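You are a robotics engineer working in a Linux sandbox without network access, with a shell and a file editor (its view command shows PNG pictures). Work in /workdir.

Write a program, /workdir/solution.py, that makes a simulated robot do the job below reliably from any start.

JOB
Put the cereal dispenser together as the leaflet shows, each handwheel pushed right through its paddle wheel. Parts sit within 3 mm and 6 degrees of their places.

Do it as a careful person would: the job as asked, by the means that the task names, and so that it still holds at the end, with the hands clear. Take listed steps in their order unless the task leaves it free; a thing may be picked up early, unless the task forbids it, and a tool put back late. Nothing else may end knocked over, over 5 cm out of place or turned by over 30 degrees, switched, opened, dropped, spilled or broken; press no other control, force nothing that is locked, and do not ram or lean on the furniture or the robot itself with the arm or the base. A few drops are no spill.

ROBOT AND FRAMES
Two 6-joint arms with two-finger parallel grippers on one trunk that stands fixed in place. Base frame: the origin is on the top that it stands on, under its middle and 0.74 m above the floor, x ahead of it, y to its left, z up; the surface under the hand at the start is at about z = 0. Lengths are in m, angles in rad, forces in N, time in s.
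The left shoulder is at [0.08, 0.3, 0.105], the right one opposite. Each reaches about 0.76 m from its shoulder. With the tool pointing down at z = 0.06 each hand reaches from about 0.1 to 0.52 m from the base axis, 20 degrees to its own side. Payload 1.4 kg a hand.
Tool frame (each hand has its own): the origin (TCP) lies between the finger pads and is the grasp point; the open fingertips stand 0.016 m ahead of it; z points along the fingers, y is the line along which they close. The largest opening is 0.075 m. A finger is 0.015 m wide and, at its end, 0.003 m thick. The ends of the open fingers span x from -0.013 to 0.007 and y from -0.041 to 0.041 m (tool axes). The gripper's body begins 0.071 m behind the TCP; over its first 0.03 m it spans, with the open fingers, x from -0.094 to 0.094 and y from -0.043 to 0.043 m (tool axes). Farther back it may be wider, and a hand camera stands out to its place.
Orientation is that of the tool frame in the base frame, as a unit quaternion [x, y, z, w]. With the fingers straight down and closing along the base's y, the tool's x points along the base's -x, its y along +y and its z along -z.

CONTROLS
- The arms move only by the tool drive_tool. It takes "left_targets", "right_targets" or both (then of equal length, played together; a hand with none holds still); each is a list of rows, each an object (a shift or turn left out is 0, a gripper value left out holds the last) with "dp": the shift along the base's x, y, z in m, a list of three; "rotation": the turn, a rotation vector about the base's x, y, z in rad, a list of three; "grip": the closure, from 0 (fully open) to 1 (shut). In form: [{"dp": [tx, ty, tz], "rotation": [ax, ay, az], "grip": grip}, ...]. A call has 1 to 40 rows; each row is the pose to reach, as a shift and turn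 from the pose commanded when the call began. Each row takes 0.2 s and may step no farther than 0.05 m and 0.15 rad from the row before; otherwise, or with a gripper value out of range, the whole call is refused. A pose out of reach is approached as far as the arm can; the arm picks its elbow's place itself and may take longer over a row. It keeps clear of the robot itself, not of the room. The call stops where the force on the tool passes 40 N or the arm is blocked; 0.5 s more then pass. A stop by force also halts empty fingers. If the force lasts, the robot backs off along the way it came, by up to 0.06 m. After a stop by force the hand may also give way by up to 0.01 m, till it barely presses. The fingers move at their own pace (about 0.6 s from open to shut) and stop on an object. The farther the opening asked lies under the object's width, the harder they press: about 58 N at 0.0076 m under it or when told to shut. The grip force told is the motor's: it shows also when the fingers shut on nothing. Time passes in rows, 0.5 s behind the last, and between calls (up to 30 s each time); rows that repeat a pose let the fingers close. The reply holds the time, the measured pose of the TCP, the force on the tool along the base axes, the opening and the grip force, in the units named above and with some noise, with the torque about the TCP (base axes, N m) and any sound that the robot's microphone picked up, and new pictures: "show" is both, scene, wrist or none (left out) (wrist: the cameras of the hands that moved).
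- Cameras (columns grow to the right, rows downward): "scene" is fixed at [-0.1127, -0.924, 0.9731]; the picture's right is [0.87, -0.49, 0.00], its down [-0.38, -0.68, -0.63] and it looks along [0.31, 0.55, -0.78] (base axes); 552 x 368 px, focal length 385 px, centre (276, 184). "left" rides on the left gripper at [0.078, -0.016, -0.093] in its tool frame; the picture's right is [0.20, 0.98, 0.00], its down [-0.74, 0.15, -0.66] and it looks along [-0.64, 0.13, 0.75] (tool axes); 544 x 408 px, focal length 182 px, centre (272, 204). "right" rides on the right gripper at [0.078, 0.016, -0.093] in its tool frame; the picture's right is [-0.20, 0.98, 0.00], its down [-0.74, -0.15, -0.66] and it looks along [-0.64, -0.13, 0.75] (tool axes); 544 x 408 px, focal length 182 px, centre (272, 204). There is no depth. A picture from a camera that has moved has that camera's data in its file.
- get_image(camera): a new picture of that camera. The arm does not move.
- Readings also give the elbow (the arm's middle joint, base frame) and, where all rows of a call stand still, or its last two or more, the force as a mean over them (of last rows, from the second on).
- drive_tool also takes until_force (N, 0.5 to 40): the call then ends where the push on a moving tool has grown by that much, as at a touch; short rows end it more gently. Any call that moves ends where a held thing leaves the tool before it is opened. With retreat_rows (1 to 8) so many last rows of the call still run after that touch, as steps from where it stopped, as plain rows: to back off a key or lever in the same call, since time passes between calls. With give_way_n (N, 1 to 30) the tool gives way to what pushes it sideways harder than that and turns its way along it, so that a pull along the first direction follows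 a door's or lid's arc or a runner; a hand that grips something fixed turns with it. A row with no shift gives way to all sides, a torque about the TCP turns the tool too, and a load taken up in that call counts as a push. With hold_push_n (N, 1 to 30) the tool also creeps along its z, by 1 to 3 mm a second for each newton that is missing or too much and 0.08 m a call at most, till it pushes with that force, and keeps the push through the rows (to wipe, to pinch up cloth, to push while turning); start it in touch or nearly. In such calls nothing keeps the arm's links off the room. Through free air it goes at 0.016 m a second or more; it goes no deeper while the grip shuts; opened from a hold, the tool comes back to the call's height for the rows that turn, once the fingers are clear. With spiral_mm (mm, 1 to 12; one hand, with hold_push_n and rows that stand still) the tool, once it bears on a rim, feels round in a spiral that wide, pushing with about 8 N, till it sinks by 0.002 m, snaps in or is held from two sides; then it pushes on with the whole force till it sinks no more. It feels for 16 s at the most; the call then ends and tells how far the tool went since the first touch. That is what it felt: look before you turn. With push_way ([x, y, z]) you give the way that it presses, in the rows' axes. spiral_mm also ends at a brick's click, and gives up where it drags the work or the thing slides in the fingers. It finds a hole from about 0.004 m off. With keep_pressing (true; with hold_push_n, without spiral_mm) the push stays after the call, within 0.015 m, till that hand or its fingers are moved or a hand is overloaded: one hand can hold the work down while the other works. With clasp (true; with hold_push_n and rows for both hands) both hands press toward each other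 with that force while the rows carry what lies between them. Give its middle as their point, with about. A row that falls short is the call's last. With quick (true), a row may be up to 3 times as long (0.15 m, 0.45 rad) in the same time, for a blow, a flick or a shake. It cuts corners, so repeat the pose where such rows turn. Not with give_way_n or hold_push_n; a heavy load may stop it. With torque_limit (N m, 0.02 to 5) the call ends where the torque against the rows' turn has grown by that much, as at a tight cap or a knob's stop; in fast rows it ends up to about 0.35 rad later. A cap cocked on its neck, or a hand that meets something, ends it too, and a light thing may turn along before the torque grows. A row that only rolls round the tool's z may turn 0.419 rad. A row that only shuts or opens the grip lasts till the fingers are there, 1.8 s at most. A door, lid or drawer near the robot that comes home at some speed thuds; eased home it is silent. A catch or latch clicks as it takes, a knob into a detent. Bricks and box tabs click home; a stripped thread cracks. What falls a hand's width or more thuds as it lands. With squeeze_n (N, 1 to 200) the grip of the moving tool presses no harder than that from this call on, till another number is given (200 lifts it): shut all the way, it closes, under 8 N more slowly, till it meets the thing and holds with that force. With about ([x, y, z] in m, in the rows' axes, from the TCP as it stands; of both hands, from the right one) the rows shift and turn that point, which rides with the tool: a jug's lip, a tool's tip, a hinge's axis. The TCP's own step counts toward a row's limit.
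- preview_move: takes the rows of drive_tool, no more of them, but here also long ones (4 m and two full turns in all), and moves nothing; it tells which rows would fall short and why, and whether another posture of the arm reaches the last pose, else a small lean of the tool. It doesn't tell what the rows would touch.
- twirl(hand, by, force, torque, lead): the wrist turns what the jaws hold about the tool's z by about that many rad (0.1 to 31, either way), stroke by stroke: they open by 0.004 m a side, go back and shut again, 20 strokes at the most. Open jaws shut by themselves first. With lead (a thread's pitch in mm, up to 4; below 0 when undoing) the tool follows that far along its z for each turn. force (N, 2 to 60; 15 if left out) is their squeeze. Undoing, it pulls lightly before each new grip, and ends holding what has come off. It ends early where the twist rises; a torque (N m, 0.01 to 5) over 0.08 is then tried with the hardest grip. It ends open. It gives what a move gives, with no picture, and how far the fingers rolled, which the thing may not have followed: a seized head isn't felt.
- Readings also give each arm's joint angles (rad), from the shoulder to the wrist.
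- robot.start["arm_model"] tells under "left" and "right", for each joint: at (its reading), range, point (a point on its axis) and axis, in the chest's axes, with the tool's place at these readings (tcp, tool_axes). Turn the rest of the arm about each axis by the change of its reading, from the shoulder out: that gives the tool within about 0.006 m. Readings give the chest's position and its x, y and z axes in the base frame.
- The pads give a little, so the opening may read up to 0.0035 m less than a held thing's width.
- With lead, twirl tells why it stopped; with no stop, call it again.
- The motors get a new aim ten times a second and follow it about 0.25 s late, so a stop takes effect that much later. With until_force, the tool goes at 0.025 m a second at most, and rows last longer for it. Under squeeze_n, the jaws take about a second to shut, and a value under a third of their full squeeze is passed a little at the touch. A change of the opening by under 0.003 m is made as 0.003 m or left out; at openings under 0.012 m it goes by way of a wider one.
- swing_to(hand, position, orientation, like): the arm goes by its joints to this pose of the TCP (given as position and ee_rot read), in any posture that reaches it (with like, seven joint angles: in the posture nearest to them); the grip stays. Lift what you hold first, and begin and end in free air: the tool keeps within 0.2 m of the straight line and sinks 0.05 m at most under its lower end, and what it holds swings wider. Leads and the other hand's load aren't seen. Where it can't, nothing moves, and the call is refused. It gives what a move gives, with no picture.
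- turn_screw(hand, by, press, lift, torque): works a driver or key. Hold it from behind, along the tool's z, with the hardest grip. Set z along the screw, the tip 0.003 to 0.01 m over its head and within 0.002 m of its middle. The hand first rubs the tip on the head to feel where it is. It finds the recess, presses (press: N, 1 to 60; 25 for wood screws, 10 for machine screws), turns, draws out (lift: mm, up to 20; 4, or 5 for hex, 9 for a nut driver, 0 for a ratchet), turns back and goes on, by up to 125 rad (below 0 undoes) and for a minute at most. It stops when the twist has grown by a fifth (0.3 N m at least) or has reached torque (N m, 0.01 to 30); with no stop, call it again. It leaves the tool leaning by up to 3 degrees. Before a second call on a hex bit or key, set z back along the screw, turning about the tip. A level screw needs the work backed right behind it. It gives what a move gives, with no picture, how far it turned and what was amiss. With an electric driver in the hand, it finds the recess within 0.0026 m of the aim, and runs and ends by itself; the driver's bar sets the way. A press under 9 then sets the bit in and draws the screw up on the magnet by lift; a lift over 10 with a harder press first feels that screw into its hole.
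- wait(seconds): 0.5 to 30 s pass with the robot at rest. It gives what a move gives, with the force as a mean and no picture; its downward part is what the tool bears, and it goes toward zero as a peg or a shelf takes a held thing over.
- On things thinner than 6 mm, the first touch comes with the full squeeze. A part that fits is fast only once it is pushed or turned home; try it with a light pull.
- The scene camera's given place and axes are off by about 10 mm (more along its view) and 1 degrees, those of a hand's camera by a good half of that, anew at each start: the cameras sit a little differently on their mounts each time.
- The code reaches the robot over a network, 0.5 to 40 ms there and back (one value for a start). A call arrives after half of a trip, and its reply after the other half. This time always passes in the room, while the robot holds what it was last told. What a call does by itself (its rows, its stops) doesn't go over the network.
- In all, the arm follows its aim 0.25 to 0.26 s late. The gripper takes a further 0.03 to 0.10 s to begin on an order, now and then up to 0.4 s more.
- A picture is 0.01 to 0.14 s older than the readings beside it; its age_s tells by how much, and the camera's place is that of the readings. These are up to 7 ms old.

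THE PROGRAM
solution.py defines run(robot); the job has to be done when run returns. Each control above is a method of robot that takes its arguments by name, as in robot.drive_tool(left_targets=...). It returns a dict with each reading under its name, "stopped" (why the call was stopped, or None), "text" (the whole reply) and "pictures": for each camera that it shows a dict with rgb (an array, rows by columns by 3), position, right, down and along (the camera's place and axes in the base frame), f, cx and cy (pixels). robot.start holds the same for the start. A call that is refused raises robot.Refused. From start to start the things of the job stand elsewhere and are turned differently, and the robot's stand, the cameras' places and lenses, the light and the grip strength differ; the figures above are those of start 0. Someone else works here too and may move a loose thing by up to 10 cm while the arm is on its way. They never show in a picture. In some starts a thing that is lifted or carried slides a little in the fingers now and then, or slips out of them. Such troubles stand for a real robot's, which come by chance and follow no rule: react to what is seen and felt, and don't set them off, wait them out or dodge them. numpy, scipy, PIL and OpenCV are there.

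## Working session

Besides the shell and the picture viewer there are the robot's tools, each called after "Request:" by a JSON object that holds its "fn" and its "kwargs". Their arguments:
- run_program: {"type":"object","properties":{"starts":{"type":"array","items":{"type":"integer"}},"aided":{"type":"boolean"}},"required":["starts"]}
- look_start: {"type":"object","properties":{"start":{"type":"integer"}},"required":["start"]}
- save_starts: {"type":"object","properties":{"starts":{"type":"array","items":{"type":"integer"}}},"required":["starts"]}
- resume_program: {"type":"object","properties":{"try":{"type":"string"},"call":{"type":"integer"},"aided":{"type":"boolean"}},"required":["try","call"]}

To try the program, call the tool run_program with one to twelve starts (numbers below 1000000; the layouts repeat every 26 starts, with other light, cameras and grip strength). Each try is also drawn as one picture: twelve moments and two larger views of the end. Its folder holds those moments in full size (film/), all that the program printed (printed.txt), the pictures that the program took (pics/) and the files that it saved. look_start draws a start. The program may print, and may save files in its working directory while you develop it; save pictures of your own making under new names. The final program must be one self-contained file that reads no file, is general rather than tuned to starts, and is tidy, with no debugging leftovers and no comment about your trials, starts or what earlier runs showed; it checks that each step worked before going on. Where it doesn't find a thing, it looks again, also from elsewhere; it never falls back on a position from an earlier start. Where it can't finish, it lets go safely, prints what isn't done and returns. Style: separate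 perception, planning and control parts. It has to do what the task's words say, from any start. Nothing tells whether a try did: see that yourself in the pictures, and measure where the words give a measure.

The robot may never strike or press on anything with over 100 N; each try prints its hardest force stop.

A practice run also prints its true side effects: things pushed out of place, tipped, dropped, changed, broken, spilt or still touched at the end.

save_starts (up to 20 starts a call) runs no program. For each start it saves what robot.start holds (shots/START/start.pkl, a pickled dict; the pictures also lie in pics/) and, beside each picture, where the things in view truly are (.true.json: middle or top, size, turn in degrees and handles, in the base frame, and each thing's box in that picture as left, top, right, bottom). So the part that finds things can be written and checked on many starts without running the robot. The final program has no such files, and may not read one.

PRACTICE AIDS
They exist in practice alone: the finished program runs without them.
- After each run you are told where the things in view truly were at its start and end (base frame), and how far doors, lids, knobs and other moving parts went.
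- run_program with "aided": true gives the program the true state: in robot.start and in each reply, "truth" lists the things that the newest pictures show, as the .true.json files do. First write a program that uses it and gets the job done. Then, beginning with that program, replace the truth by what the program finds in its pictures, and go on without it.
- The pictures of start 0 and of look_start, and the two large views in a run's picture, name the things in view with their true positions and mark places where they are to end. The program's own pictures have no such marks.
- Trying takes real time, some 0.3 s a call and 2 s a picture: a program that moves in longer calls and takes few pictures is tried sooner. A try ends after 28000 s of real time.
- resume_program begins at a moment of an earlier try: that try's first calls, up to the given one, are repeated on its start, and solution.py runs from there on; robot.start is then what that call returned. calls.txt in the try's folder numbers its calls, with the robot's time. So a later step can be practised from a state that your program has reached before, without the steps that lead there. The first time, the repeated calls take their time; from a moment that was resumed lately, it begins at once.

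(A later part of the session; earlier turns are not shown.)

Request:
{"fn": "run_program", "kwargs": {"starts": [486,487,488,489,490,491,492,493,494,495,496,497], "aided": true}}

```text
start 486: the program ran to its end; ended at 1170 s after 551 calls; force stops 0; side effects: none; picture: runs/104_start486/film.png
truly, at the start (base frame, m): dispenser stand middle [0.203, -0.202, 0.065], turned -98.0 degrees; crumb tray middle [0.317, -0.671, 0.01], turned 14.0 degrees; dispenser bridge middle [0.301, 0.292, 0.006], turned -8.0 degrees; dispenser chute middle [0.216, 0.002, 0.033], turned -92.0 degrees; paddle wheel middle [0.266, 0.076, 0.019], turned -74.0 degrees; orange handwheel middle [0.217, 0.162, 0.017], turned -90.0 degrees; cereal hopper middle [0.371, -0.081, 0.065], turned -100.0 degrees; orange hopper lid middle [0.383, 0.119, 0.016], turned -78.0 degrees; dispenser chute middle [0.214, -0.409, 0.033], turned -102.0 degrees; paddle wheel middle [0.109, -0.444, 0.019], turned -113.0 degrees; green handwheel middle [0.217, -0.562, 0.017], turned -90.0 degrees; cereal hopper middle [0.41, -0.338, 0.065], turned -88.0 degrees; green hopper lid middle [0.343, -0.516, 0.016], turned -58.0 degrees; dispenser leaflet middle [0.59, 0.103, 0.133], turned -95.0 degrees
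truly, at the end (base frame, m): dispenser stand middle [0.29, -0.217, 0.065], turned -99.0 degrees; crumb tray middle [0.289, -0.218, 0.026], turned 81.0 degrees; dispenser bridge middle [0.291, -0.217, 0.116], turned -99.0 degrees; dispenser chute middle [0.299, -0.157, 0.139], turned -99.0 degrees; paddle wheel middle [0.3, -0.157, 0.157], turned -99.0 degrees; orange handwheel middle [0.289, -0.155, 0.157], turned -104.0 degrees; cereal hopper middle [0.299, -0.157, 0.231], turned 81.0 degrees; orange hopper lid middle [0.299, -0.157, 0.305], turned -99.0 degrees; dispenser chute middle [0.282, -0.276, 0.139], turned -97.0 degrees; green handwheel middle [0.271, -0.274, 0.157], turned -97.0 degrees; cereal hopper middle [0.282, -0.276, 0.231], turned -96.0 degrees; green hopper lid middle [0.282, -0.276, 0.305], turned -6.0 degrees
The dispenser is put together.

start 487: the program ran to its end; ended at 1414 s after 607 calls; force stops 1, the hardest at 40 N; side effects: none; picture: runs/104_start487/film.png
truly, at the start (base frame, m): dispenser stand middle [0.218, -0.192, 0.065], turned -88.0 degrees; crumb tray middle [0.272, -0.694, 0.01], turned -27.0 degrees; dispenser bridge middle [0.282, 0.272, 0.006], turned 7.0 degrees; dispenser chute middle [0.2, 0.014, 0.033], turned -97.0 degrees; paddle wheel middle [0.137, 0.1, 0.019], turned -86.0 degrees; orange handwheel middle [0.217, 0.162, 0.017], turned -90.0 degrees; cereal hopper middle [0.364, -0.02, 0.065], turned -81.0 degrees; orange hopper lid middle [0.392, 0.125, 0.016], turned -86.0 degrees; dispenser chute middle [0.248, -0.392, 0.033], turned -82.0 degrees; paddle wheel middle [0.163, -0.395, 0.019], turned -77.0 degrees; green handwheel middle [0.217, -0.562, 0.017], turned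 -90.0 degrees; cereal hopper middle [0.371, -0.38, 0.065], turned -107.0 degrees; green hopper lid middle [0.356, -0.518, 0.016], turned -79.0 degrees; dispenser leaflet middle [0.585, 0.17, 0.133], turned -86.0 degrees
truly, at the end (base frame, m): dispenser stand middle [0.284, -0.165, 0.065], turned -85.0 degrees; crumb tray middle [0.284, -0.165, 0.026], turned 95.0 degrees; dispenser bridge middle [0.284, -0.165, 0.116], turned -85.0 degrees; dispenser chute middle [0.278, -0.106, 0.139], turned -85.0 degrees; paddle wheel middle [0.278, -0.106, 0.157], turned -86.0 degrees; orange handwheel middle [0.268, -0.106, 0.157], turned -87.0 degrees; cereal hopper middle [0.278, -0.105, 0.231], turned -85.0 degrees; orange hopper lid middle [0.278, -0.106, 0.305], turned 95.0 degrees; dispenser chute middle [0.289, -0.225, 0.139], turned -84.0 degrees; green handwheel middle [0.278, -0.226, 0.157], turned -86.0 degrees; cereal hopper middle [0.29, -0.225, 0.231], turned -84.0 degrees; green hopper lid middle [0.289, -0.224, 0.305], turned 6.0 degrees
The dispenser is put together.

start 488: the program ran to its end; ended at 1104 s after 523 calls; force stops 0; side effects: none; picture: runs/104_start488/film.png
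truly, at the start (base frame, m): dispenser stand middle [0.271, -0.292, 0.065], turned -88.0 degrees; crumb tray middle [0.269, -0.801, 0.01], turned 37.0 degrees; dispenser bridge middle [0.308, 0.178, 0.006], turned 6.0 degrees; paddle wheel middle [0.11, -0.012, 0.019], turned -58.0 degrees; orange handwheel middle [0.217, 0.062, 0.017], turned -90.0 degrees; cereal hopper middle [0.316, -0.077, 0.065], turned -86.0 degrees; orange hopper lid middle [0.385, 0.044, 0.016], turned -92.0 degrees; dispenser chute middle [0.14, -0.403, 0.033], turned -69.0 degrees; paddle wheel middle [0.175, -0.554, 0.019], turned -89.0 degrees; green handwheel middle [0.217, -0.662, 0.017], turned -90.0 degrees; cereal hopper middle [0.412, -0.465, 0.065], turned -90.0 degrees; green hopper lid middle [0.418, -0.618, 0.016], turned -116.0 degrees; dispenser leaflet middle [0.592, 0.012, 0.133], turned -87.0 degrees; card deck middle [0.585, 0.62, 0.01], turned -83.0 degrees
truly, at the end (base frame, m): dispenser stand middle [0.329, -0.24, 0.065], turned -91.0 degrees; crumb tray middle [0.328, -0.241, 0.026], turned -91.0 degrees; dispenser bridge middle [0.33, -0.239, 0.116], turned 89.0 degrees; dispenser chute middle [0.332, -0.179, 0.139], turned -92.0 degrees; paddle wheel middle [0.333, -0.179, 0.157], turned -92.0 degrees; orange handwheel middle [0.321, -0.179, 0.157], turned -93.0 degrees; cereal hopper middle [0.333, -0.179, 0.231], turned -92.0 degrees; orange hopper lid middle [0.332, -0.179, 0.305], turned -92.0 degrees; dispenser chute middle [0.328, -0.3, 0.139], turned -91.0 degrees; paddle wheel middle [0.327, -0.3, 0.157], turned -91.0 degrees; green handwheel middle [0.317, -0.3, 0.157], turned -91.0 degrees; cereal hopper middle [0.327, -0.3, 0.231], turned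 -92.0 degrees; green hopper lid middle [0.327, -0.3, 0.305], turned -92.0 degrees
The dispenser is put together.

start 489: the program ran to its end; ended at 1099 s after 501 calls; force stops 0; side effects: none; picture: runs/104_start489/film.png
truly, at the start (base frame, m): dispenser stand middle [0.237, -0.205, 0.065], turned -85.0 degrees; crumb tray middle [0.152, -0.697, 0.01], turned 16.0 degrees; dispenser bridge middle [0.328, 0.289, 0.006], turned -21.0 degrees; dispenser chute middle [0.152, -0.001, 0.033], turned -117.0 degrees; paddle wheel middle [0.103, 0.086, 0.019], turned -107.0 degrees; orange handwheel middle [0.217, 0.162, 0.017], turned -90.0 degrees; cereal hopper middle [0.392, 0.004, 0.065], turned -59.0 degrees; orange hopper lid middle [0.33, 0.14, 0.016], turned -91.0 degrees; dispenser chute middle [0.137, -0.418, 0.033], turned -72.0 degrees; paddle wheel middle [0.156, -0.499, 0.019], turned -107.0 degrees; green handwheel middle [0.217, -0.562, 0.017], turned -90.0 degrees; cereal hopper middle [0.447, -0.335, 0.065], turned -99.0 degrees; green hopper lid middle [0.367, -0.503, 0.016], turned -69.0 degrees; dispenser leaflet middle [0.598, 0.132, 0.133], turned -88.0 degrees
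truly, at the end (base frame, m): dispenser stand middle [0.284, -0.174, 0.065], turned -86.0 degrees; crumb tray middle [0.283, -0.175, 0.026], turned -86.0 degrees; dispenser bridge middle [0.285, -0.175, 0.116], turned 94.0 degrees; dispenser chute middle [0.28, -0.115, 0.139], turned 94.0 degrees; paddle wheel middle [0.279, -0.116, 0.157], turned 94.0 degrees; orange handwheel middle [0.269, -0.116, 0.157], turned -87.0 degrees; cereal hopper middle [0.279, -0.115, 0.231], turned -86.0 degrees; orange hopper lid middle [0.279, -0.116, 0.305], turned -86.0 degrees; dispenser chute middle [0.29, -0.235, 0.139], turned -85.0 degrees; paddle wheel middle [0.291, -0.235, 0.157], turned -85.0 degrees; green handwheel middle [0.279, -0.236, 0.157], turned -85.0 degrees; cereal hopper middle [0.291, -0.235, 0.231], turned -85.0 degrees; green hopper lid middle [0.29, -0.235, 0.305], turned 6.0 degrees
The dispenser is put together.

start 490: the program ran to its end; ended at 1269 s after 591 calls; force stops 0; side effects: none; picture: runs/104_start490/film.png
truly, at the start (base frame, m): dispenser stand middle [0.2, -0.194, 0.065], turned -87.0 degrees; crumb tray middle [0.306, -0.685, 0.01], turned 0.0 degrees; dispenser bridge middle [0.281, 0.297, 0.006], turned 9.0 degrees; dispenser chute middle [0.249, 0.008, 0.033], turned -82.0 degrees; paddle wheel middle [0.26, 0.092, 0.019], turned -81.0 degrees; orange handwheel middle [0.217, 0.162, 0.017], turned -90.0 degrees; cereal hopper middle [0.352, -0.11, 0.065], turned -70.0 degrees; orange hopper lid middle [0.385, 0.144, 0.016], turned -88.0 degrees; dispenser chute middle [0.148, -0.394, 0.033], turned -87.0 degrees; paddle wheel middle [0.252, -0.432, 0.019], turned -123.0 degrees; green handwheel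 middle [0.217, -0.562, 0.017], turned -90.0 degrees; cereal hopper middle [0.384, -0.383, 0.065], turned -88.0 degrees; green hopper lid middle [0.426, -0.532, 0.016], turned -73.0 degrees; dispenser leaflet middle [0.588, 0.135, 0.133], turned -85.0 degrees
truly, at the end (base frame, m): dispenser stand middle [0.313, -0.167, 0.065], turned -84.0 degrees; crumb tray middle [0.312, -0.167, 0.026], turned 96.0 degrees; dispenser bridge middle [0.314, -0.168, 0.116], turned 96.0 degrees; dispenser chute middle [0.307, -0.108, 0.139], turned -83.0 degrees; paddle wheel middle [0.307, -0.108, 0.157], turned -84.0 degrees; orange handwheel middle [0.296, -0.109, 0.157], turned 97.0 degrees; cereal hopper middle [0.307, -0.108, 0.231], turned -83.0 degrees; orange hopper lid middle [0.307, -0.109, 0.305], turned -83.0 degrees; dispenser chute middle [0.32, -0.228, 0.139], turned -84.0 degrees; paddle wheel middle [0.319, -0.228, 0.157], turned -84.0 degrees; green handwheel middle [0.309, -0.229, 0.157], turned -84.0 degrees; cereal hopper middle [0.319, -0.228, 0.231], turned -83.0 degrees; green hopper lid middle [0.319, -0.228, 0.305], turned 7.0 degrees
The dispenser is put together.

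start 491: the program ran to its end; ended at 420 s after 183 calls; force stops 0; side effects: none; picture: runs/104_start491/film.png
truly, at the start (base frame, m): dispenser stand middle [0.205, -0.201, 0.065], turned -84.0 degrees; crumb tray middle [0.374, -0.677, 0.01], turned 12.0 degrees; dispenser bridge middle [0.28, 0.289, 0.006], turned -10.0 degrees; dispenser chute middle [0.236, 0.001, 0.033], turned -78.0 degrees; paddle wheel middle [0.149, -0.006, 0.019], turned -72.0 degrees; orange handwheel middle [0.217, 0.162, 0.017], turned -90.0 degrees; cereal hopper middle [0.369, -0.091, 0.065], turned -86.0 degrees; orange hopper lid middle [0.386, 0.044, 0.016], turned -117.0 degrees; dispenser chute middle [0.159, -0.402, 0.033], turned -91.0 degrees; paddle wheel middle [0.22, -0.494, 0.019], turned -113.0 degrees; green handwheel middle [0.217, -0.562, 0.017], turned -90.0 degrees; cereal hopper middle [0.371, -0.298, 0.065], turned -102.0 degrees; green hopper lid middle [0.352, -0.45, 0.016], turned -93.0 degrees; dispenser leaflet middle [0.583, 0.108, 0.133], turned -88.0 degrees
truly, at the end (base frame, m): dispenser stand middle [0.285, -0.182, 0.065], turned -83.0 degrees; crumb tray middle [0.285, -0.185, 0.029], turned 97.0 degrees; dispenser bridge middle [0.28, 0.289, 0.006], turned -10.0 degrees; dispenser chute middle [0.236, 0.001, 0.033], turned -78.0 degrees; paddle wheel middle [0.149, -0.006, 0.019], turned -72.0 degrees; orange handwheel middle [0.217, 0.162, 0.017], turned -90.0 degrees; cereal hopper middle [0.093, -0.676, 0.065], turned 180.0 degrees; orange hopper lid middle [0.386, 0.044, 0.016], turned -117.0 degrees; dispenser chute middle [0.159, -0.402, 0.033], turned -91.0 degrees; paddle wheel middle [0.22,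 -0.494, 0.019], turned -113.0 degrees; green handwheel middle [0.315, -0.599, 0.017], turned 135.0 degrees; cereal hopper middle [0.093, -0.51, 0.065], turned 156.0 degrees; green hopper lid middle [0.352, -0.45, 0.016], turned -93.0 degrees
Not done, or not in its place: tray, bridge, chute, chute, paddle wheel, paddle wheel, orange handwheel, green handwheel, hopper, hopper, orange lid, green lid.

start 492: the program ran to its end; ended at 1145 s after 531 calls; force stops 0; side effects: none; picture: runs/104_start492/film.png
truly, at the start (base frame, m): dispenser stand middle [0.28, -0.201, 0.065], turned -84.0 degrees; crumb tray middle [0.181, -0.677, 0.01], turned -19.0 degrees; dispenser bridge middle [0.313, 0.282, 0.006], turned -5.0 degrees; dispenser chute middle [0.149, -0.043, 0.033], turned -86.0 degrees; paddle wheel middle [0.204, 0.096, 0.019], turned -75.0 degrees; orange handwheel middle [0.217, 0.162, 0.017], turned -90.0 degrees; cereal hopper middle [0.323, 0.011, 0.065], turned -92.0 degrees; orange hopper lid middle [0.37, 0.163, 0.016], turned -96.0 degrees; dispenser chute middle [0.146, -0.433, 0.033], turned -113.0 degrees; paddle wheel middle [0.23, -0.407, 0.019], turned -91.0 degrees; green handwheel middle [0.217, -0.562, 0.017], turned -90.0 degrees; cereal hopper middle [0.345, -0.415, 0.065], turned -83.0 degrees; green hopper lid middle [0.403, -0.547, 0.016], turned -94.0 degrees; dispenser leaflet middle [0.581, 0.11, 0.133], turned -87.0 degrees
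truly, at the end (base frame, m): dispenser stand middle [0.31, -0.202, 0.065], turned -82.0 degrees; crumb tray middle [0.309, -0.203, 0.026], turned 98.0 degrees; dispenser bridge middle [0.31, -0.202, 0.116], turned 98.0 degrees; dispenser chute middle [0.302, -0.143, 0.139], turned -82.0 degrees; paddle wheel middle [0.303, -0.143, 0.157], turned -82.0 degrees; orange handwheel middle [0.291, -0.144, 0.157], turned -88.0 degrees; cereal hopper middle [0.303, -0.143, 0.231], turned -82.0 degrees; orange hopper lid middle [0.302, -0.143, 0.305], turned -82.0 degrees; dispenser chute middle [0.318, -0.261, 0.139], turned -83.0 degrees; paddle wheel middle [0.318, -0.261, 0.157], turned -83.0 degrees; green handwheel middle [0.307, -0.263, 0.157], turned -83.0 degrees; cereal hopper middle [0.318, -0.261, 0.231], turned -83.0 degrees; green hopper lid middle [0.318, -0.261, 0.305], turned -83.0 degrees
The dispenser is put together.

start 493: the program ran to its end; ended at 1014 s after 479 calls; force stops 0; side effects: none; picture: runs/104_start493/film.png
truly, at the start (base frame, m): dispenser stand middle [0.278, -0.298, 0.065], turned -80.0 degrees; crumb tray middle [0.226, -0.789, 0.01], turned 25.0 degrees; dispenser bridge middle [0.313, 0.207, 0.006], turned -10.0 degrees; dispenser chute middle [0.193, -0.093, 0.033], turned -123.0 degrees; paddle wheel middle [0.201, -0.001, 0.019], turned -100.0 degrees; orange handwheel middle [0.217, 0.062, 0.017], turned -90.0 degrees; cereal hopper middle [0.359, -0.078, 0.065], turned -99.0 degrees; orange hopper lid middle [0.353, 0.071, 0.016], turned -95.0 degrees; dispenser chute middle [0.146, -0.367, 0.033], turned -87.0 degrees; paddle wheel middle [0.13, -0.58, 0.019], turned -54.0 degrees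; green handwheel middle [0.217, -0.662, 0.017], turned -90.0 degrees; cereal hopper middle [0.319, -0.521, 0.065], turned -96.0 degrees; green hopper lid middle [0.417, -0.656, 0.016], turned -115.0 degrees; dispenser leaflet middle [0.613, 0.073, 0.133], turned -90.0 degrees; card deck middle [0.585, 0.62, 0.01], turned -83.0 degrees
truly, at the end (base frame, m): dispenser stand middle [0.309, -0.3, 0.065], turned -87.0 degrees; crumb tray middle [0.308, -0.3, 0.026], turned -87.0 degrees; dispenser bridge middle [0.309, -0.299, 0.116], turned -87.0 degrees; dispenser chute middle [0.306, -0.24, 0.139], turned -88.0 degrees; paddle wheel middle [0.306, -0.24, 0.157], turned -87.0 degrees; orange handwheel middle [0.295, -0.241, 0.157], turned -93.0 degrees; cereal hopper middle [0.306, -0.24, 0.231], turned -87.0 degrees; orange hopper lid middle [0.307, -0.241, 0.305], turned -177.0 degrees; dispenser chute middle [0.313, -0.36, 0.139], turned -87.0 degrees; paddle wheel middle [0.314, -0.36, 0.157], turned 93.0 degrees; green handwheel middle [0.302, -0.361, 0.157], turned -86.0 degrees; cereal hopper middle [0.313, -0.36, 0.231], turned -86.0 degrees; green hopper lid middle [0.312, -0.36, 0.305], turned -86.0 degrees
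The dispenser is put together.

start 494: the program ran to its end; ended at 1162 s after 536 calls; force stops 0; side effects: none; picture: runs/104_start494/film.png
truly, at the start (base frame, m): dispenser stand middle [0.274, -0.309, 0.065], turned -90.0 degrees; crumb tray middle [0.34, -0.752, 0.01], turned 3.0 degrees; dispenser bridge middle [0.278, 0.175, 0.006], turned -12.0 degrees; dispenser chute middle [0.095, -0.132, 0.033], turned -93.0 degrees; paddle wheel middle [0.121, -0.037, 0.019], turned -99.0 degrees; orange handwheel middle [0.217, 0.062, 0.017], turned -90.0 degrees; cereal hopper middle [0.371, -0.089, 0.065], turned -103.0 degrees; orange hopper lid middle [0.34, 0.041, 0.016], turned -88.0 degrees; dispenser chute middle [0.136, -0.48, 0.033], turned -67.0 degrees; paddle wheel middle [0.18, -0.593, 0.019], turned -53.0 degrees; green handwheel middle [0.217, -0.662, 0.017], turned -90.0 degrees; cereal hopper middle [0.436, -0.412, 0.065], turned -97.0 degrees; green hopper lid middle [0.396, -0.609, 0.016], turned -84.0 degrees; dispenser leaflet middle [0.581, 0.105, 0.133], turned -86.0 degrees; card deck middle [0.585, 0.62, 0.01], turned -83.0 degrees
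truly, at the end (base frame, m): dispenser stand middle [0.299, -0.221, 0.065], turned -89.0 degrees; crumb tray middle [0.298, -0.222, 0.026], turned -89.0 degrees; dispenser bridge middle [0.299, -0.222, 0.116], turned 91.0 degrees; dispenser chute middle [0.299, -0.162, 0.139], turned 90.0 degrees; paddle wheel middle [0.299, -0.161, 0.157], turned 90.0 degrees; orange handwheel middle [0.288, -0.161, 0.157], turned 95.0 degrees; cereal hopper middle [0.298, -0.162, 0.231], turned 179.0 degrees; orange hopper lid middle [0.298, -0.162, 0.305], turned -91.0 degrees; dispenser chute middle [0.3, -0.281, 0.139], turned -89.0 degrees; paddle wheel middle [0.3, -0.281, 0.157], turned 91.0 degrees; green handwheel middle [0.289, -0.281, 0.157], turned -89.0 degrees; cereal hopper middle [0.3, -0.282, 0.231], turned -89.0 degrees; green hopper lid middle [0.3, -0.281, 0.305], turned 1.0 degrees
The dispenser is put together.

start 495: the program ran to its end; ended at 1269 s after 595 calls; force stops 0; side effects: none; picture: runs/104_start495/film.png
truly, at the start (base frame, m): dispenser stand middle [0.255, -0.199, 0.065], turned -81.0 degrees; crumb tray middle [0.265, -0.661, 0.01], turned -3.0 degrees; dispenser bridge middle [0.281, 0.29, 0.006], turned -19.0 degrees; dispenser chute middle [0.133, 0.01, 0.033], turned -100.0 degrees; paddle wheel middle [0.296, 0.053, 0.019], turned -99.0 degrees; orange handwheel middle [0.217, 0.162, 0.017], turned -90.0 degrees; cereal hopper middle [0.394, 0.025, 0.065], turned -87.0 degrees; orange hopper lid middle [0.33, 0.142, 0.016], turned -90.0 degrees; dispenser chute middle [0.166, -0.41, 0.033], turned -77.0 degrees; paddle wheel middle [0.135, -0.484, 0.019], turned -95.0 degrees; green handwheel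 middle [0.217, -0.562, 0.017], turned -90.0 degrees; cereal hopper middle [0.431, -0.319, 0.065], turned -114.0 degrees; green hopper lid middle [0.403, -0.465, 0.016], turned -101.0 degrees; dispenser leaflet middle [0.584, 0.126, 0.133], turned -93.0 degrees
truly, at the end (base frame, m): dispenser stand middle [0.272, -0.128, 0.065], turned -82.0 degrees; crumb tray middle [0.271, -0.129, 0.026], turned 98.0 degrees; dispenser bridge middle [0.273, -0.129, 0.116], turned -82.0 degrees; dispenser chute middle [0.265, -0.07, 0.139], turned -82.0 degrees; paddle wheel middle [0.265, -0.07, 0.157], turned -83.0 degrees; orange handwheel middle [0.254, -0.071, 0.157], turned -84.0 degrees; cereal hopper middle [0.264, -0.071, 0.231], turned -82.0 degrees; orange hopper lid middle [0.264, -0.071, 0.305], turned -172.0 degrees; dispenser chute middle [0.281, -0.188, 0.139], turned -82.0 degrees; green handwheel middle [0.271, -0.19, 0.157], turned -83.0 degrees; cereal hopper middle [0.281, -0.188, 0.231], turned -83.0 degrees; green hopper lid middle [0.281, -0.187, 0.305], turned -83.0 degrees
The dispenser is put together.

start 496: the program ran to its end; ended at 514 s after 213 calls; force stops 0; side effects: none; picture: runs/104_start496/film.png
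truly, at the start (base frame, m): dispenser stand middle [0.222, -0.207, 0.065], turned -90.0 degrees; crumb tray middle [0.249, -0.678, 0.01], turned 18.0 degrees; dispenser bridge middle [0.322, 0.276, 0.006], turned 7.0 degrees; dispenser chute middle [0.099, -0.047, 0.033], turned -71.0 degrees; paddle wheel middle [0.268, 0.072, 0.019], turned -74.0 degrees; orange handwheel middle [0.217, 0.162, 0.017], turned -90.0 degrees; cereal hopper middle [0.362, -0.082, 0.065], turned -74.0 degrees; orange hopper lid middle [0.37, 0.087, 0.016], turned -91.0 degrees; dispenser chute middle [0.179, -0.405, 0.033], turned -105.0 degrees; paddle wheel middle [0.139, -0.49, 0.019], turned -68.0 degrees; green handwheel middle [0.217, -0.562, 0.017], turned -90.0 degrees; cereal hopper middle [0.382, -0.385, 0.065], turned -123.0 degrees; green hopper lid middle [0.33, -0.542, 0.016], turned -90.0 degrees; dispenser leaflet middle [0.596, 0.16, 0.133], turned -92.0 degrees
truly, at the end (base frame, m): dispenser stand middle [0.286, -0.183, 0.065], turned -91.0 degrees; crumb tray middle [0.285, -0.183, 0.026], turned 89.0 degrees; dispenser bridge middle [0.435, 0.097, 0.006], turned -90.0 degrees; dispenser chute middle [0.099, -0.047, 0.033], turned -71.0 degrees; paddle wheel middle [0.268, 0.072, 0.019], turned -74.0 degrees; orange handwheel middle [0.217, 0.162, 0.017], turned -90.0 degrees; cereal hopper middle [0.116, 0.098, 0.065], turned 22.0 degrees; orange hopper lid middle [0.237, -0.69, 0.016], turned -178.0 degrees; dispenser chute middle [0.179, -0.405, 0.033], turned -105.0 degrees; paddle wheel middle [0.139, -0.49, 0.019], turned -68.0 degrees; cereal hopper middle [0.382, -0.385, 0.065], turned -123.0 degrees; green hopper lid middle [0.33, -0.542, 0.016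], turned -90.0 degrees
Not done, or not in its place: bridge, chute, chute, paddle wheel, paddle wheel, orange handwheel, green handwheel, hopper, hopper, orange lid, green lid.

start 497: the program ran to its end; ended at 1116 s after 507 calls; force stops 0; side effects: none; picture: runs/104_start497/film.png
truly, at the start (base frame, m): dispenser stand middle [0.245, -0.199, 0.065], turned -84.0 degrees; crumb tray middle [0.213, -0.707, 0.01], turned -16.0 degrees; dispenser bridge middle [0.293, 0.285, 0.006], turned -1.0 degrees; dispenser chute middle [0.171, 0.019, 0.033], turned -92.0 degrees; paddle wheel middle [0.118, 0.1, 0.019], turned -106.0 degrees; orange handwheel middle [0.217, 0.162, 0.017], turned -90.0 degrees; cereal hopper middle [0.421, -0.112, 0.065], turned -66.0 degrees; orange hopper lid middle [0.382, 0.129, 0.016], turned -81.0 degrees; dispenser chute middle [0.265, -0.412, 0.033], turned -84.0 degrees; paddle wheel middle [0.13, -0.415, 0.019], turned -66.0 degrees; green handwheel middle [0.217, -0.562, 0.017], turned -90.0 degrees; cereal hopper middle [0.399, -0.417, 0.065], turned -70.0 degrees; green hopper lid middle [0.357, -0.573, 0.016], turned -92.0 degrees; dispenser leaflet middle [0.571, 0.184, 0.133], turned -91.0 degrees
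truly, at the end (base frame, m): dispenser stand middle [0.274, -0.164, 0.065], turned -81.0 degrees; crumb tray middle [0.273, -0.165, 0.026], turned 99.0 degrees; dispenser bridge middle [0.274, -0.164, 0.116], turned 99.0 degrees; dispenser chute middle [0.264, -0.104, 0.139], turned -81.0 degrees; paddle wheel middle [0.265, -0.104, 0.157], turned 99.0 degrees; orange handwheel middle [0.254, -0.105, 0.157], turned -87.0 degrees; cereal hopper middle [0.265, -0.104, 0.231], turned -81.0 degrees; orange hopper lid middle [0.265, -0.104, 0.305], turned -81.0 degrees; dispenser chute middle [0.283, -0.224, 0.139], turned -81.0 degrees; green handwheel middle [0.273, -0.225, 0.157], turned -82.0 degrees; cereal hopper middle [0.284, -0.223, 0.231], turned -82.0 degrees; green hopper lid middle [0.283, -0.223, 0.305], turned 9.0 degrees
The dispenser is put together.
```

```bash
cd /workdir; tools/sm 104; for s in 491 496; do echo; cat runs/104_start$s/printed.txt | tail -12 | cut -c1-250; done
```

```text
== 104_start486 551  1170 
 ho>R 
  !30 the right arm stopped in row 6 (right hand): the held thing left the tool; the commanded pose is now
  st>R ho>R 
  !66 the hopper has moved
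  !74 the fingers did not close on the hopper as they should
  !77 the hopper has moved
  !88 the fingers did not close on the hopper as they should
  !91 the hopper has moved
  trR br>L brR chR chR 
  !217 the chute has moved
  chR pwR pwR ohL ho>R ghR hoR hoR olR glR FIN
  END tr1.4 br1.0 ch0.9 ch1.4 pawh0.9 pawh1.4 orha1.2 grha0.8 ho0.9 ho1.4 orli0.9 grli1.4
The dispenser is put together.
== 104_start487 607  1414 
 ho>R ch>L st>R gh>R trR ol>L br>L brR 
  !202 the right arm stopped in row 19 (right hand): the force on the tool passed its limit at 40 N (the re
  brR chR chR pwR pwR ohL ghL hoR hoR olR glR FIN
  END tr0.0 br0.0 ch1.1 ch0.3 pawh1.1 pawh0.3 orha0.6 grha1.1 ho0.8 ho0.8 orli1.1 grli0.8
The dispenser is put together.
== 104_start488 523  1104 
 ho>R st>R trR brR 
  !134 the bridge cannot be put there as it is held
  br>R brR chR chR pw>R pwR pwR ohL ghR hoR hoR olR glR FIN
  END tr1.4 br1.4 ch2.1 ch0.0 pawh3.1 pawh1.0 orha1.4 grha0.8 ho3.1 ho1.0 orli2.1 grli1.0
The dispenser is put together.
== 104_start489 501  1099 
 st>R trR ch>R br>L brR chR chR 
  !188 the chute has moved
  chR pwR pwR ohL ghR hoL hoR olR glR FIN
  END tr1.4 br1.4 ch0.9 ch2.1 pawh2.0 pawh3.0 orha1.3 grha1.7 ho1.2 ho3.0 orli2.0 grli2.1
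The dispenser is put together.
== 104_start490 591  1269 
 ho>R st>R gh>R trR br>L brR chL chR pwR pwR ohL ghR hoR hoR 
  !439 the hopper is not where it was
  hoR olR glR FIN
  END tr1.0 br1.4 ch0.7 ch1.5 pawh0.7 pawh1.4 orha0.8 grha1.2 ho0.7 ho1.4 orli1.7 grli1.4
The dispenser is put together.
== 104_start491 183   420 
 ho>R ho>R st>R trR 
  !86 the tray has moved
  !112 the right arm stopped in row 6 (right hand): the held thing left the tool; the commanded pose is now
  !179 the hands find no way to put the tray in
  END tr4.3/9.00 br483.7/9.00 ch168.0/9.00 ch234.0/9.00 pawh221.7/9.00 pawh296.7/9.00 orha322.1/9.00 grha384.1/9.00 ho606.7/9.00 ho373.3/9.00 orli350.7/9.00 grli361.3/9.00
Not done, or not in its place: tray, bridge, chute, chute, paddle wheel, paddle wheel, orange handwheel, green handwheel, hopper, hopper, orange lid, green lid.
== 104_start492 531  1145 
 st>R 
  !40 the right arm stopped in row 3 (right hand): the arm was blocked; the commanded pose is now the meas
  trR ch>R br>L brR chR chR pwR ho>R pwR ohL ghR hoR hoR olR glR FIN
  END tr1.4 br0.0 ch0.6 ch0.6 pawh1.4 pawh0.6 orha0.5 grha1.3 ho1.4 ho0.6 orli0.6 grli0.6
The dispenser is put together.
== 104_start493 479  1014 
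 st>R trR br>L brR chR chR pwR pwR ohL ghR hoR hoR 
  !360 the hopper has moved
  hoR olR glR FIN
  END tr1.0 br1.0 ch0.1 ch0.9 pawh0.1 pawh1.9 orha0.8 grha0.6 ho0.1 ho0.9 orli1.5 grli0.1
The dispenser is put together.
== 104_start494 536  1161 
 ho>R st>R trR br>L 
  !125 the bridge is not where it was
  br>L brR chR chR pwR pwR ohL ghR hoR hoR olR glR FIN
  END tr1.4 br1.0 ch1.4 ch0.0 pawh1.0 pawh0.0 orha0.3 grha0.8 ho1.0 ho1.0 orli1.0 grli0.0
The dispenser is put together.
== 104_start495 595  1269 
 st>R trR brL chL chR pw>R pwR pwR ohL ghR hoL hoR 
  !408 the hopper does not go in x2
  ho>R hoR olL glR FIN
  END tr1.4 br1.4 ch1.9 ch0.9 pawh1.9 pawh1.8 orha1.0 grha1.4 ho2.4 ho0.9 orli2.4 grli0.8
The dispenser is put together.
== 104_start496 213   513 
 ho>R st>R trR ol>R br>L brR 
  !169 the bridge is not where it was
  !209 the hands find no way to put the bridge in
  END tr1.0 br335.7/9.00 ch228.8/9.00 ch220.7/9.00 pawh239.6/9.00 pawh318.3/9.00 orha322.9/9.00 grha353.3/9.00 ho325.1/9.00 ho239.0/9.00 orli638.4/9.00 grli418.3/9.00
Not done, or not in its place: bridge, chute, chute, paddle wheel, paddle wheel, orange handwheel, green handwheel, hopper, hopper, orange lid, green lid.
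== 104_start497 507  1116 
 st>R trR ol>R br>L brR chL chR pwR pwR ohL ghR hoL hoR olR glR FIN
  END tr1.4 br0.0 ch0.9 ch0.9 pawh0.9 pawh0.9 orha1.4 grha0.3 ho0.9 ho0.6 orli0.9 grli0.4
The dispenser is put together.

Not done, or not in its place: tray, bridge, chute, chute, paddle wheel, paddle wheel, orange handwheel, green handwheel, hopper, hopper, orange lid, green lid.

Not done, or not in its place: bridge, chute, chute, paddle wheel, paddle wheel, orange handwheel, green handwheel, hopper, hopper, orange lid, green lid.
```

```bash
cd /workdir; cat runs/104_start496/printed.txt | cut -c1-200; awk '$1>=150' runs/104_start496/log.txt | cut -c1-260 | head -80
```

```text
Not done, or not in its place: bridge, chute, chute, paddle wheel, paddle wheel, orange handwheel, green handwheel, hopper, hopper, orange lid, green lid.
150   354   glide err [-0.4 -0.2  2.3] [-0.2  0.   0.2] F [1.2, -1.0, 0.2]
151   357   glide err [-0.1 -0.5  1.1] [ 0.1  0.  -0.1] F [-0.3, 0.5, 0.0]
152   358   grip 0 -> 35.4
153   360   glide err [ 3.9  0.4 -7.7] [-0.1 -0.4 -0. ] F [0.7, -0.6, -2.5]
154   360  look left  br 0.49/459
155   366   travel err 6 False
156   366  look scene 
157   366  look left  br 0.58/460
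158   370   travel err 9 True
159   370  look left  br 0.41/458
160   374   glide err [-0.8  0.6  1.3] [-0.2  0.  -0.1] F [-0.4, 0.2, -1.7]
162   375   grip 49 -> 49.4
163   378   glide err [ 2.2 -1.   2.1] [-0.7 -0.8 -0.2] F [-2.3, 1.9, -0.6]
164   378  look left  br 0.47/532
164   378   DONE bridge  T [-325.5   80.3    6. ] yaw 1 tilt 0 z [0.0, 0.012] bel [-1. -2.  1.] st [0.286, -0.183]
164   378 CHECKPOINT 
164   378 MOVE bridge right 4.3 seat [ 50.  49.  58.  46.  71. -36.] [ 15. -10. 112.  67.  61. -71.] plan 1s
165   385   travel err 4 False
166   392   travel err 4 False
167   392  look right  br 0.54/446
168   397   travel err 5 True
169   397  look right  !br 0.06/487 !orha 0.25/123
169   397 TROUBLE the bridge is not where it was T [-282.6  144.1    6. ] yaw 1 tilt 0 z [0.0, 0.012] bel [-44. -66.   1.] st [0.286, -0.183]
170   397  look scene  !br 0.01/34 !orha 0.44/4
170   397 CHECKPOINT 
171   406   travel err 6 False
172   410   travel err 4 False
173   410  look left  +br 0.64/297
174   410  look scene 
174   410 CHECKPOINT 
175   416   travel err 4 False
176   416  look left 
177   421   travel err 6 False
178   425   travel err 7 False
179   425  look right 
180   429   travel err 9 False
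181   435   travel err 5 False
182   435  look left 
183   440   travel err 5 False
184   440 FOUND bridge left [443.  97.   6.] T [-282.6  144.1    6. ] yaw 1 tilt 0 z [0.0, 0.012] bel [-3. -1.  2.] st [0.286, -0.183]
184   440  look left  +br 0.65/293
185   440  look scene 
186   440  look scene 
186   440 CHECKPOINT 
187   446   travel err 3 False
188   446  look left 
189   452   travel err 5 False
190   455   travel err 7 False
191   455  look right 
192   460   travel err 8 False
193   466   travel err 6 False
194   466  look left 
195   471   travel err 5 False
196   471 FOUND bridge left [443.  98.   6.] T [-282.6  144.1    6. ] yaw 1 tilt 0 z [0.0, 0.012] bel [-3. -2.  2.] st [0.286, -0.183]
196   471  look left  +br 0.65/294
197   471  look scene 
198   471  look scene 
198   471 CHECKPOINT 
199   477   travel err 4 False
200   477  look left 
201   483   travel err 5 False
202   486   travel err 9 False
203   486  look right 
204   491   travel err 9 False
205   496   travel err 5 False
206   496  look left 
207   502   travel err 5 False
208   502 FOUND bridge left [443.  97.   6.] T [-282.6  144.1    6. ] yaw 1 tilt 0 z [0.0, 0.012] bel [-3. -2.  2.] st [0.286, -0.183]
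208   502  look left  +br 0.64/294
209   502  look scene 
209   502 STOPPING the hands find no way to put the bridge in
210   508   travel err 2 False
211   513   travel err 7 False
212   513  look left 
213   513  look scene 
213   513    misfit@0 1.3 -0.5 [ 0.8 -0.7 -1.  -0.6 -0.2  0.1]
213   513 END tr [ 0. -1. -0.] yaw 0.0 tilt 0 bel 0.39
213   513 END br [-282.6  144.1 -110. ] yaw 1.0 tilt 0 bel 9.00
213   513 END ch [ -72.7 -189.3 -106. ] yaw 20.0 tilt 0 bel 9.00
213   513 END ch [ 163.8 -103.1 -106. ] yaw -14.0 tilt 0 bel 9.00
```

View /workdir/runs/104_start496/film.png

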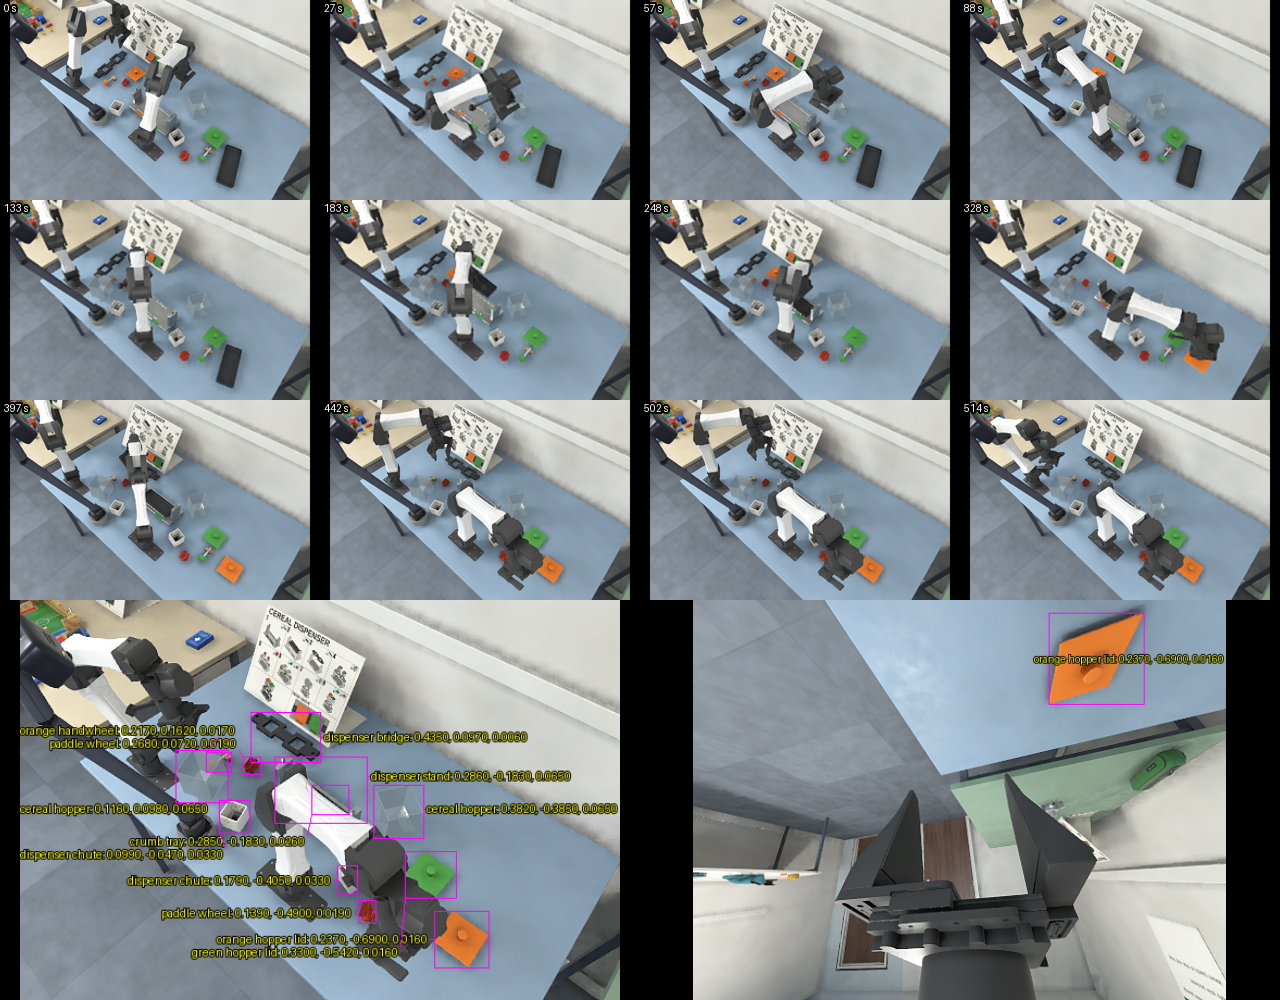

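```bash
cd /workdir; awk '$1>=80' runs/104_start491/log.txt | grep -v "travel err\|END" | cut -c1-230 | head -90; ls runs/104_start491 | grep cp_; ls runs/104_start496 | grep cp_
```

```text
 80   151   grip 30 -> 29.9
 81   155   glide err [ 1.8  1.6 -0.5] [ 0.4 -0.4  0.1] F [-0.5, -1.3, -2.6]
 82   155  look right  st 0.50/760
 82   155   DONE stand  T [ 0.  0. 65.] yaw 0 tilt 0 z [0.0, 0.13] bel [ 0. -0.  2.] st [0.285, -0.182]
 82   155 CHECKPOINT 
 82   155 MOVE tray right 1.0 seat [-47.  46.  61.  66.  81. -58.] [ 32.  -9. 130.  53.  81. -65.] plan 7s
 84   168  look right  tr 0.67/230
 86   172  look right  +tr 0.52/370
 86   172 TROUBLE the tray has moved T [585.1   5.7  10. ] yaw 92 tilt 0 z [0.0, 0.02] bel [  1. -24.  -0.] st [0.285, -0.182]
 87   172  look scene 
 87   172 CHECKPOINT 
 87   172 MOVE tray right 2.8 seat [-51.  46.  63.  51.  89. -59.] [ 32.  -9. 130.  53.  80. -65.] plan 1s
 89   178  look right  tr 0.59/275
 90   182   glide err [ 1.3 -0.4 -1.4] [-0.2 -0.2  0. ] F [-4.0, 5.8, -3.0]
 91   182  look right  tr 0.61/240
 92   188   glide err [-0.5  1.4 -1.5] [0.2 0.1 0.1] F [1.7, -1.6, -0.5]
 93   192   glide err [ 2.5 -2.   6.4] [-0.6 -0.2 -0.1] F [-2.9, 3.6, -1.5]
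 94   193   grip 0 -> 2.0
 95   197   glide err [-3.7  1.6 -6.7] [ 1.1  0.8 -0.2] F [0.5, -0.6, -0.3]
 96   197  look right  tr 0.68/190
 98   203  look scene 
 99   203  look right  st 0.47/462 tr 0.76/189
101   206  look right  st 0.56/217 tr 0.74/190
103   212   glide err [-3. -1.  1.] [-0.1  0.4  0.2] F [-1.1, -0.7, -1.8]
103   212    misfit@9 3.8 0.9 [ 0.5 -3.3  0.7 -0.4 -0.1  0.2]
104   215   glide err [ 0.   0.6 -0.8] [-0.1  0.2  0.1] F [0.2, 0.6, -0.9]
104   215    misfit@9 0.7 -0.9 [-0.6 -0.  -1.  -0.2 -0.   0.1]
105   215  look right  tr 0.74/191
105   215    misfit@9 1.9 -1.0 [-1.3 -0.4 -1.2 -0.4  0.   0.4]
106   218   glide err [-1.1 -0.3 -1.2] [0.1 0.2 0.1] F [-2.2, -1.6, -3.0]
106   218    misfit@10 1.5 -1.2 [-0.  -1.3 -1.4 -0.2  0.1  0.1]
107   220   glide err [0.8 1.  0.8] [0.2 0.  0.1] F [-0.1, -0.4, 0.1]
107   220    misfit@10 1.6 0.9 [-1.1  0.9  0.8 -0.   0.2  0.1]
108   223   glide err [0.3 0.6 0.4] [0.1 0.1 0.1] F [0.2, 0.1, -1.8]
108   223    misfit@10 0.9 0.5 [-0.7  0.3  0.3 -0.1  0.1  0.1]
109   223  look right  tr 0.75/190
109   223    misfit@10 0.5 0.6 [-0.4  0.2  0.4 -0.2  0.  -0. ]
110   226   glide err [-0.5 -0.9 -0.6] [ 0.1 -0.6 -0.2] F [-2.5, -1.2, -2.7]
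111   228   glide err [ 0.4 -0.6 -0.2] [-0.3 -0.1 -0.4] F [1.3, 1.6, -0.1]
112   230   TEXT stopped in row 6 (right hand): the held thing left the tool; the commanded pose is now the measured one stopped in row 6 (right hand): the held thing left the tool; the commanded pose is now the measured one
112   230 TROUBLE the right arm stopped in row 6 (right hand): the held thing left the tool; the commanded pose is now the measured one T [-0.1 -1.  37. ] yaw 181 tilt 1 z [0.027, 0.048] bel [-1.  5. -4.] st [0.285, -0.182]
113   230  look right  tr 0.69/213
114   230  look right  tr 0.70/213
115   230  look scene 
115   230 CHECKPOINT 
117   236  look right  +ho 0.40/303
119   242  look right  !ho 0.18/204
122   256 FOUND tray left [-49. -93.  10.] T [ 3.  -0.4 29. ] yaw 180 tilt 1 z [0.016, 0.041] bel [-136. -325.  -19.] st [0.285, -0.182]
122   256 LOST hopper left [400. -39.  65.] T [ 302.2 -230.5   65. ] yaw 239 tilt 0 z [0.0, 0.13] bel [-432.  356.   -0.] st [0.285, -0.182]
122   256  look left  +tr 0.42/72 !ho 0.10/201
124   259  look left 
125   259  look scene  !tr 0.07/84
128   271  look right  !tr 0.00/26
131   283 LOST tray left [-49. -94.  10.] T [ 3.  -0.4 29. ] yaw 180 tilt 1 z [0.016, 0.041] bel [-136. -325.  -19.] st [0.285, -0.182]
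131   283  look left  !tr 0.18/114
133   289 FOUND hopper left [ 374. -885.   65.] T [ 466.9 -250.8   65. ] yaw 263 tilt 0 z [0.0, 0.13] bel [240. 243.   1.] st [0.285, -0.182]
133   289  look left  +ho 0.46/114
136   297  look right  +ho 0.43/151
137   297  look scene 
139   302 FOUND tray right [  76. -899.   27.] T [ 3.  -0.4 29. ] yaw 180 tilt 1 z [0.016, 0.041] bel [ 679. -304.   -1.] st [0.285, -0.182]
139   302  look right  +tr 0.52/150
139   302 MOVE green handwheel right 12.8 [ 0.32 -0.6 ] [-49.  26. 100.  66. 104. -48.] [-59.  35.  86.  63.  70.  75.] plan 11s
141   308  look right  grha 0.62/91
143   312  look right  grha 0.58/87
144   318   glide err [-1.9  0.9  0.7] [-0.1  0.2 -0. ] F [-0.3, 0.2, -1.2]
145   322   glide err [ 0.3 -0.3 -0.5] [-0.2  0.1  0.1] F [-1.9, 1.3, -1.3]
146   323   grip 0 -> 33.4
147   326   glide err [-0.  -1.  -2.8] [ 0.2  0.3 -0.2] F [0.4, -1.4, -1.6]
148   326  look right  grha 0.55/76
150   330  look scene 
151   330  look right  grha 0.64/75
153   336  look right  grha 0.63/75
154   342   glide err [-0.1 -0.4  0.8] [-0.1  0.1  0. ] F [0.3, -0.8, -0.4]
156   344   grip 47 -> 47.3
157   348   glide err [ 0.9 -0.3  1.5] [-0.1 -0.2 -0. ] F [1.6, -1.7, -0.3]
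158   348  look right  grha 0.55/85
158   348   DONE green handwheel  T [417.5 -21.   17. ] yaw 218 tilt 90 z [-0.002, 0.037] bel [ 0. -1.  1.] st [0.285, -0.182]
158   348 CHECKPOINT 
159   348  look scene 
159   348 CHECKPOINT 
161   353  look right 
163   360  look right 
165   367 FOUND tray right [  76. -899.   27.] T [ 3.  -0.4 29. ] yaw 180 tilt 1 z [0.016, 0.041] bel [ 679. -305.   -1.] st [0.285, -0.182]
165   367  look right  +tr 0.52/150
166   367  look scene 
166   367 CHECKPOINT 
168   374  look right 
170   382  look right 
172   388 FOUND tray right [  76. -897.   29.] T [ 3.  -0.4 29. ] yaw 180 tilt 1 z [0.016, 0.041] bel [ 677. -304.    0.] st [0.285, -0.182]
172   388  look right  +tr 0.51/150
cp_115.pkl
cp_158.pkl
cp_159.pkl
cp_166.pkl
cp_17.pkl
cp_173.pkl
cp_35.pkl
cp_54.pkl
cp_82.pkl
cp_87.pkl
cp_122.pkl
cp_144.pkl
cp_164.pkl
cp_170.pkl
cp_174.pkl
cp_186.pkl
cp_198.pkl
cp_27.pkl
cp_46.pkl
cp_75.pkl
```

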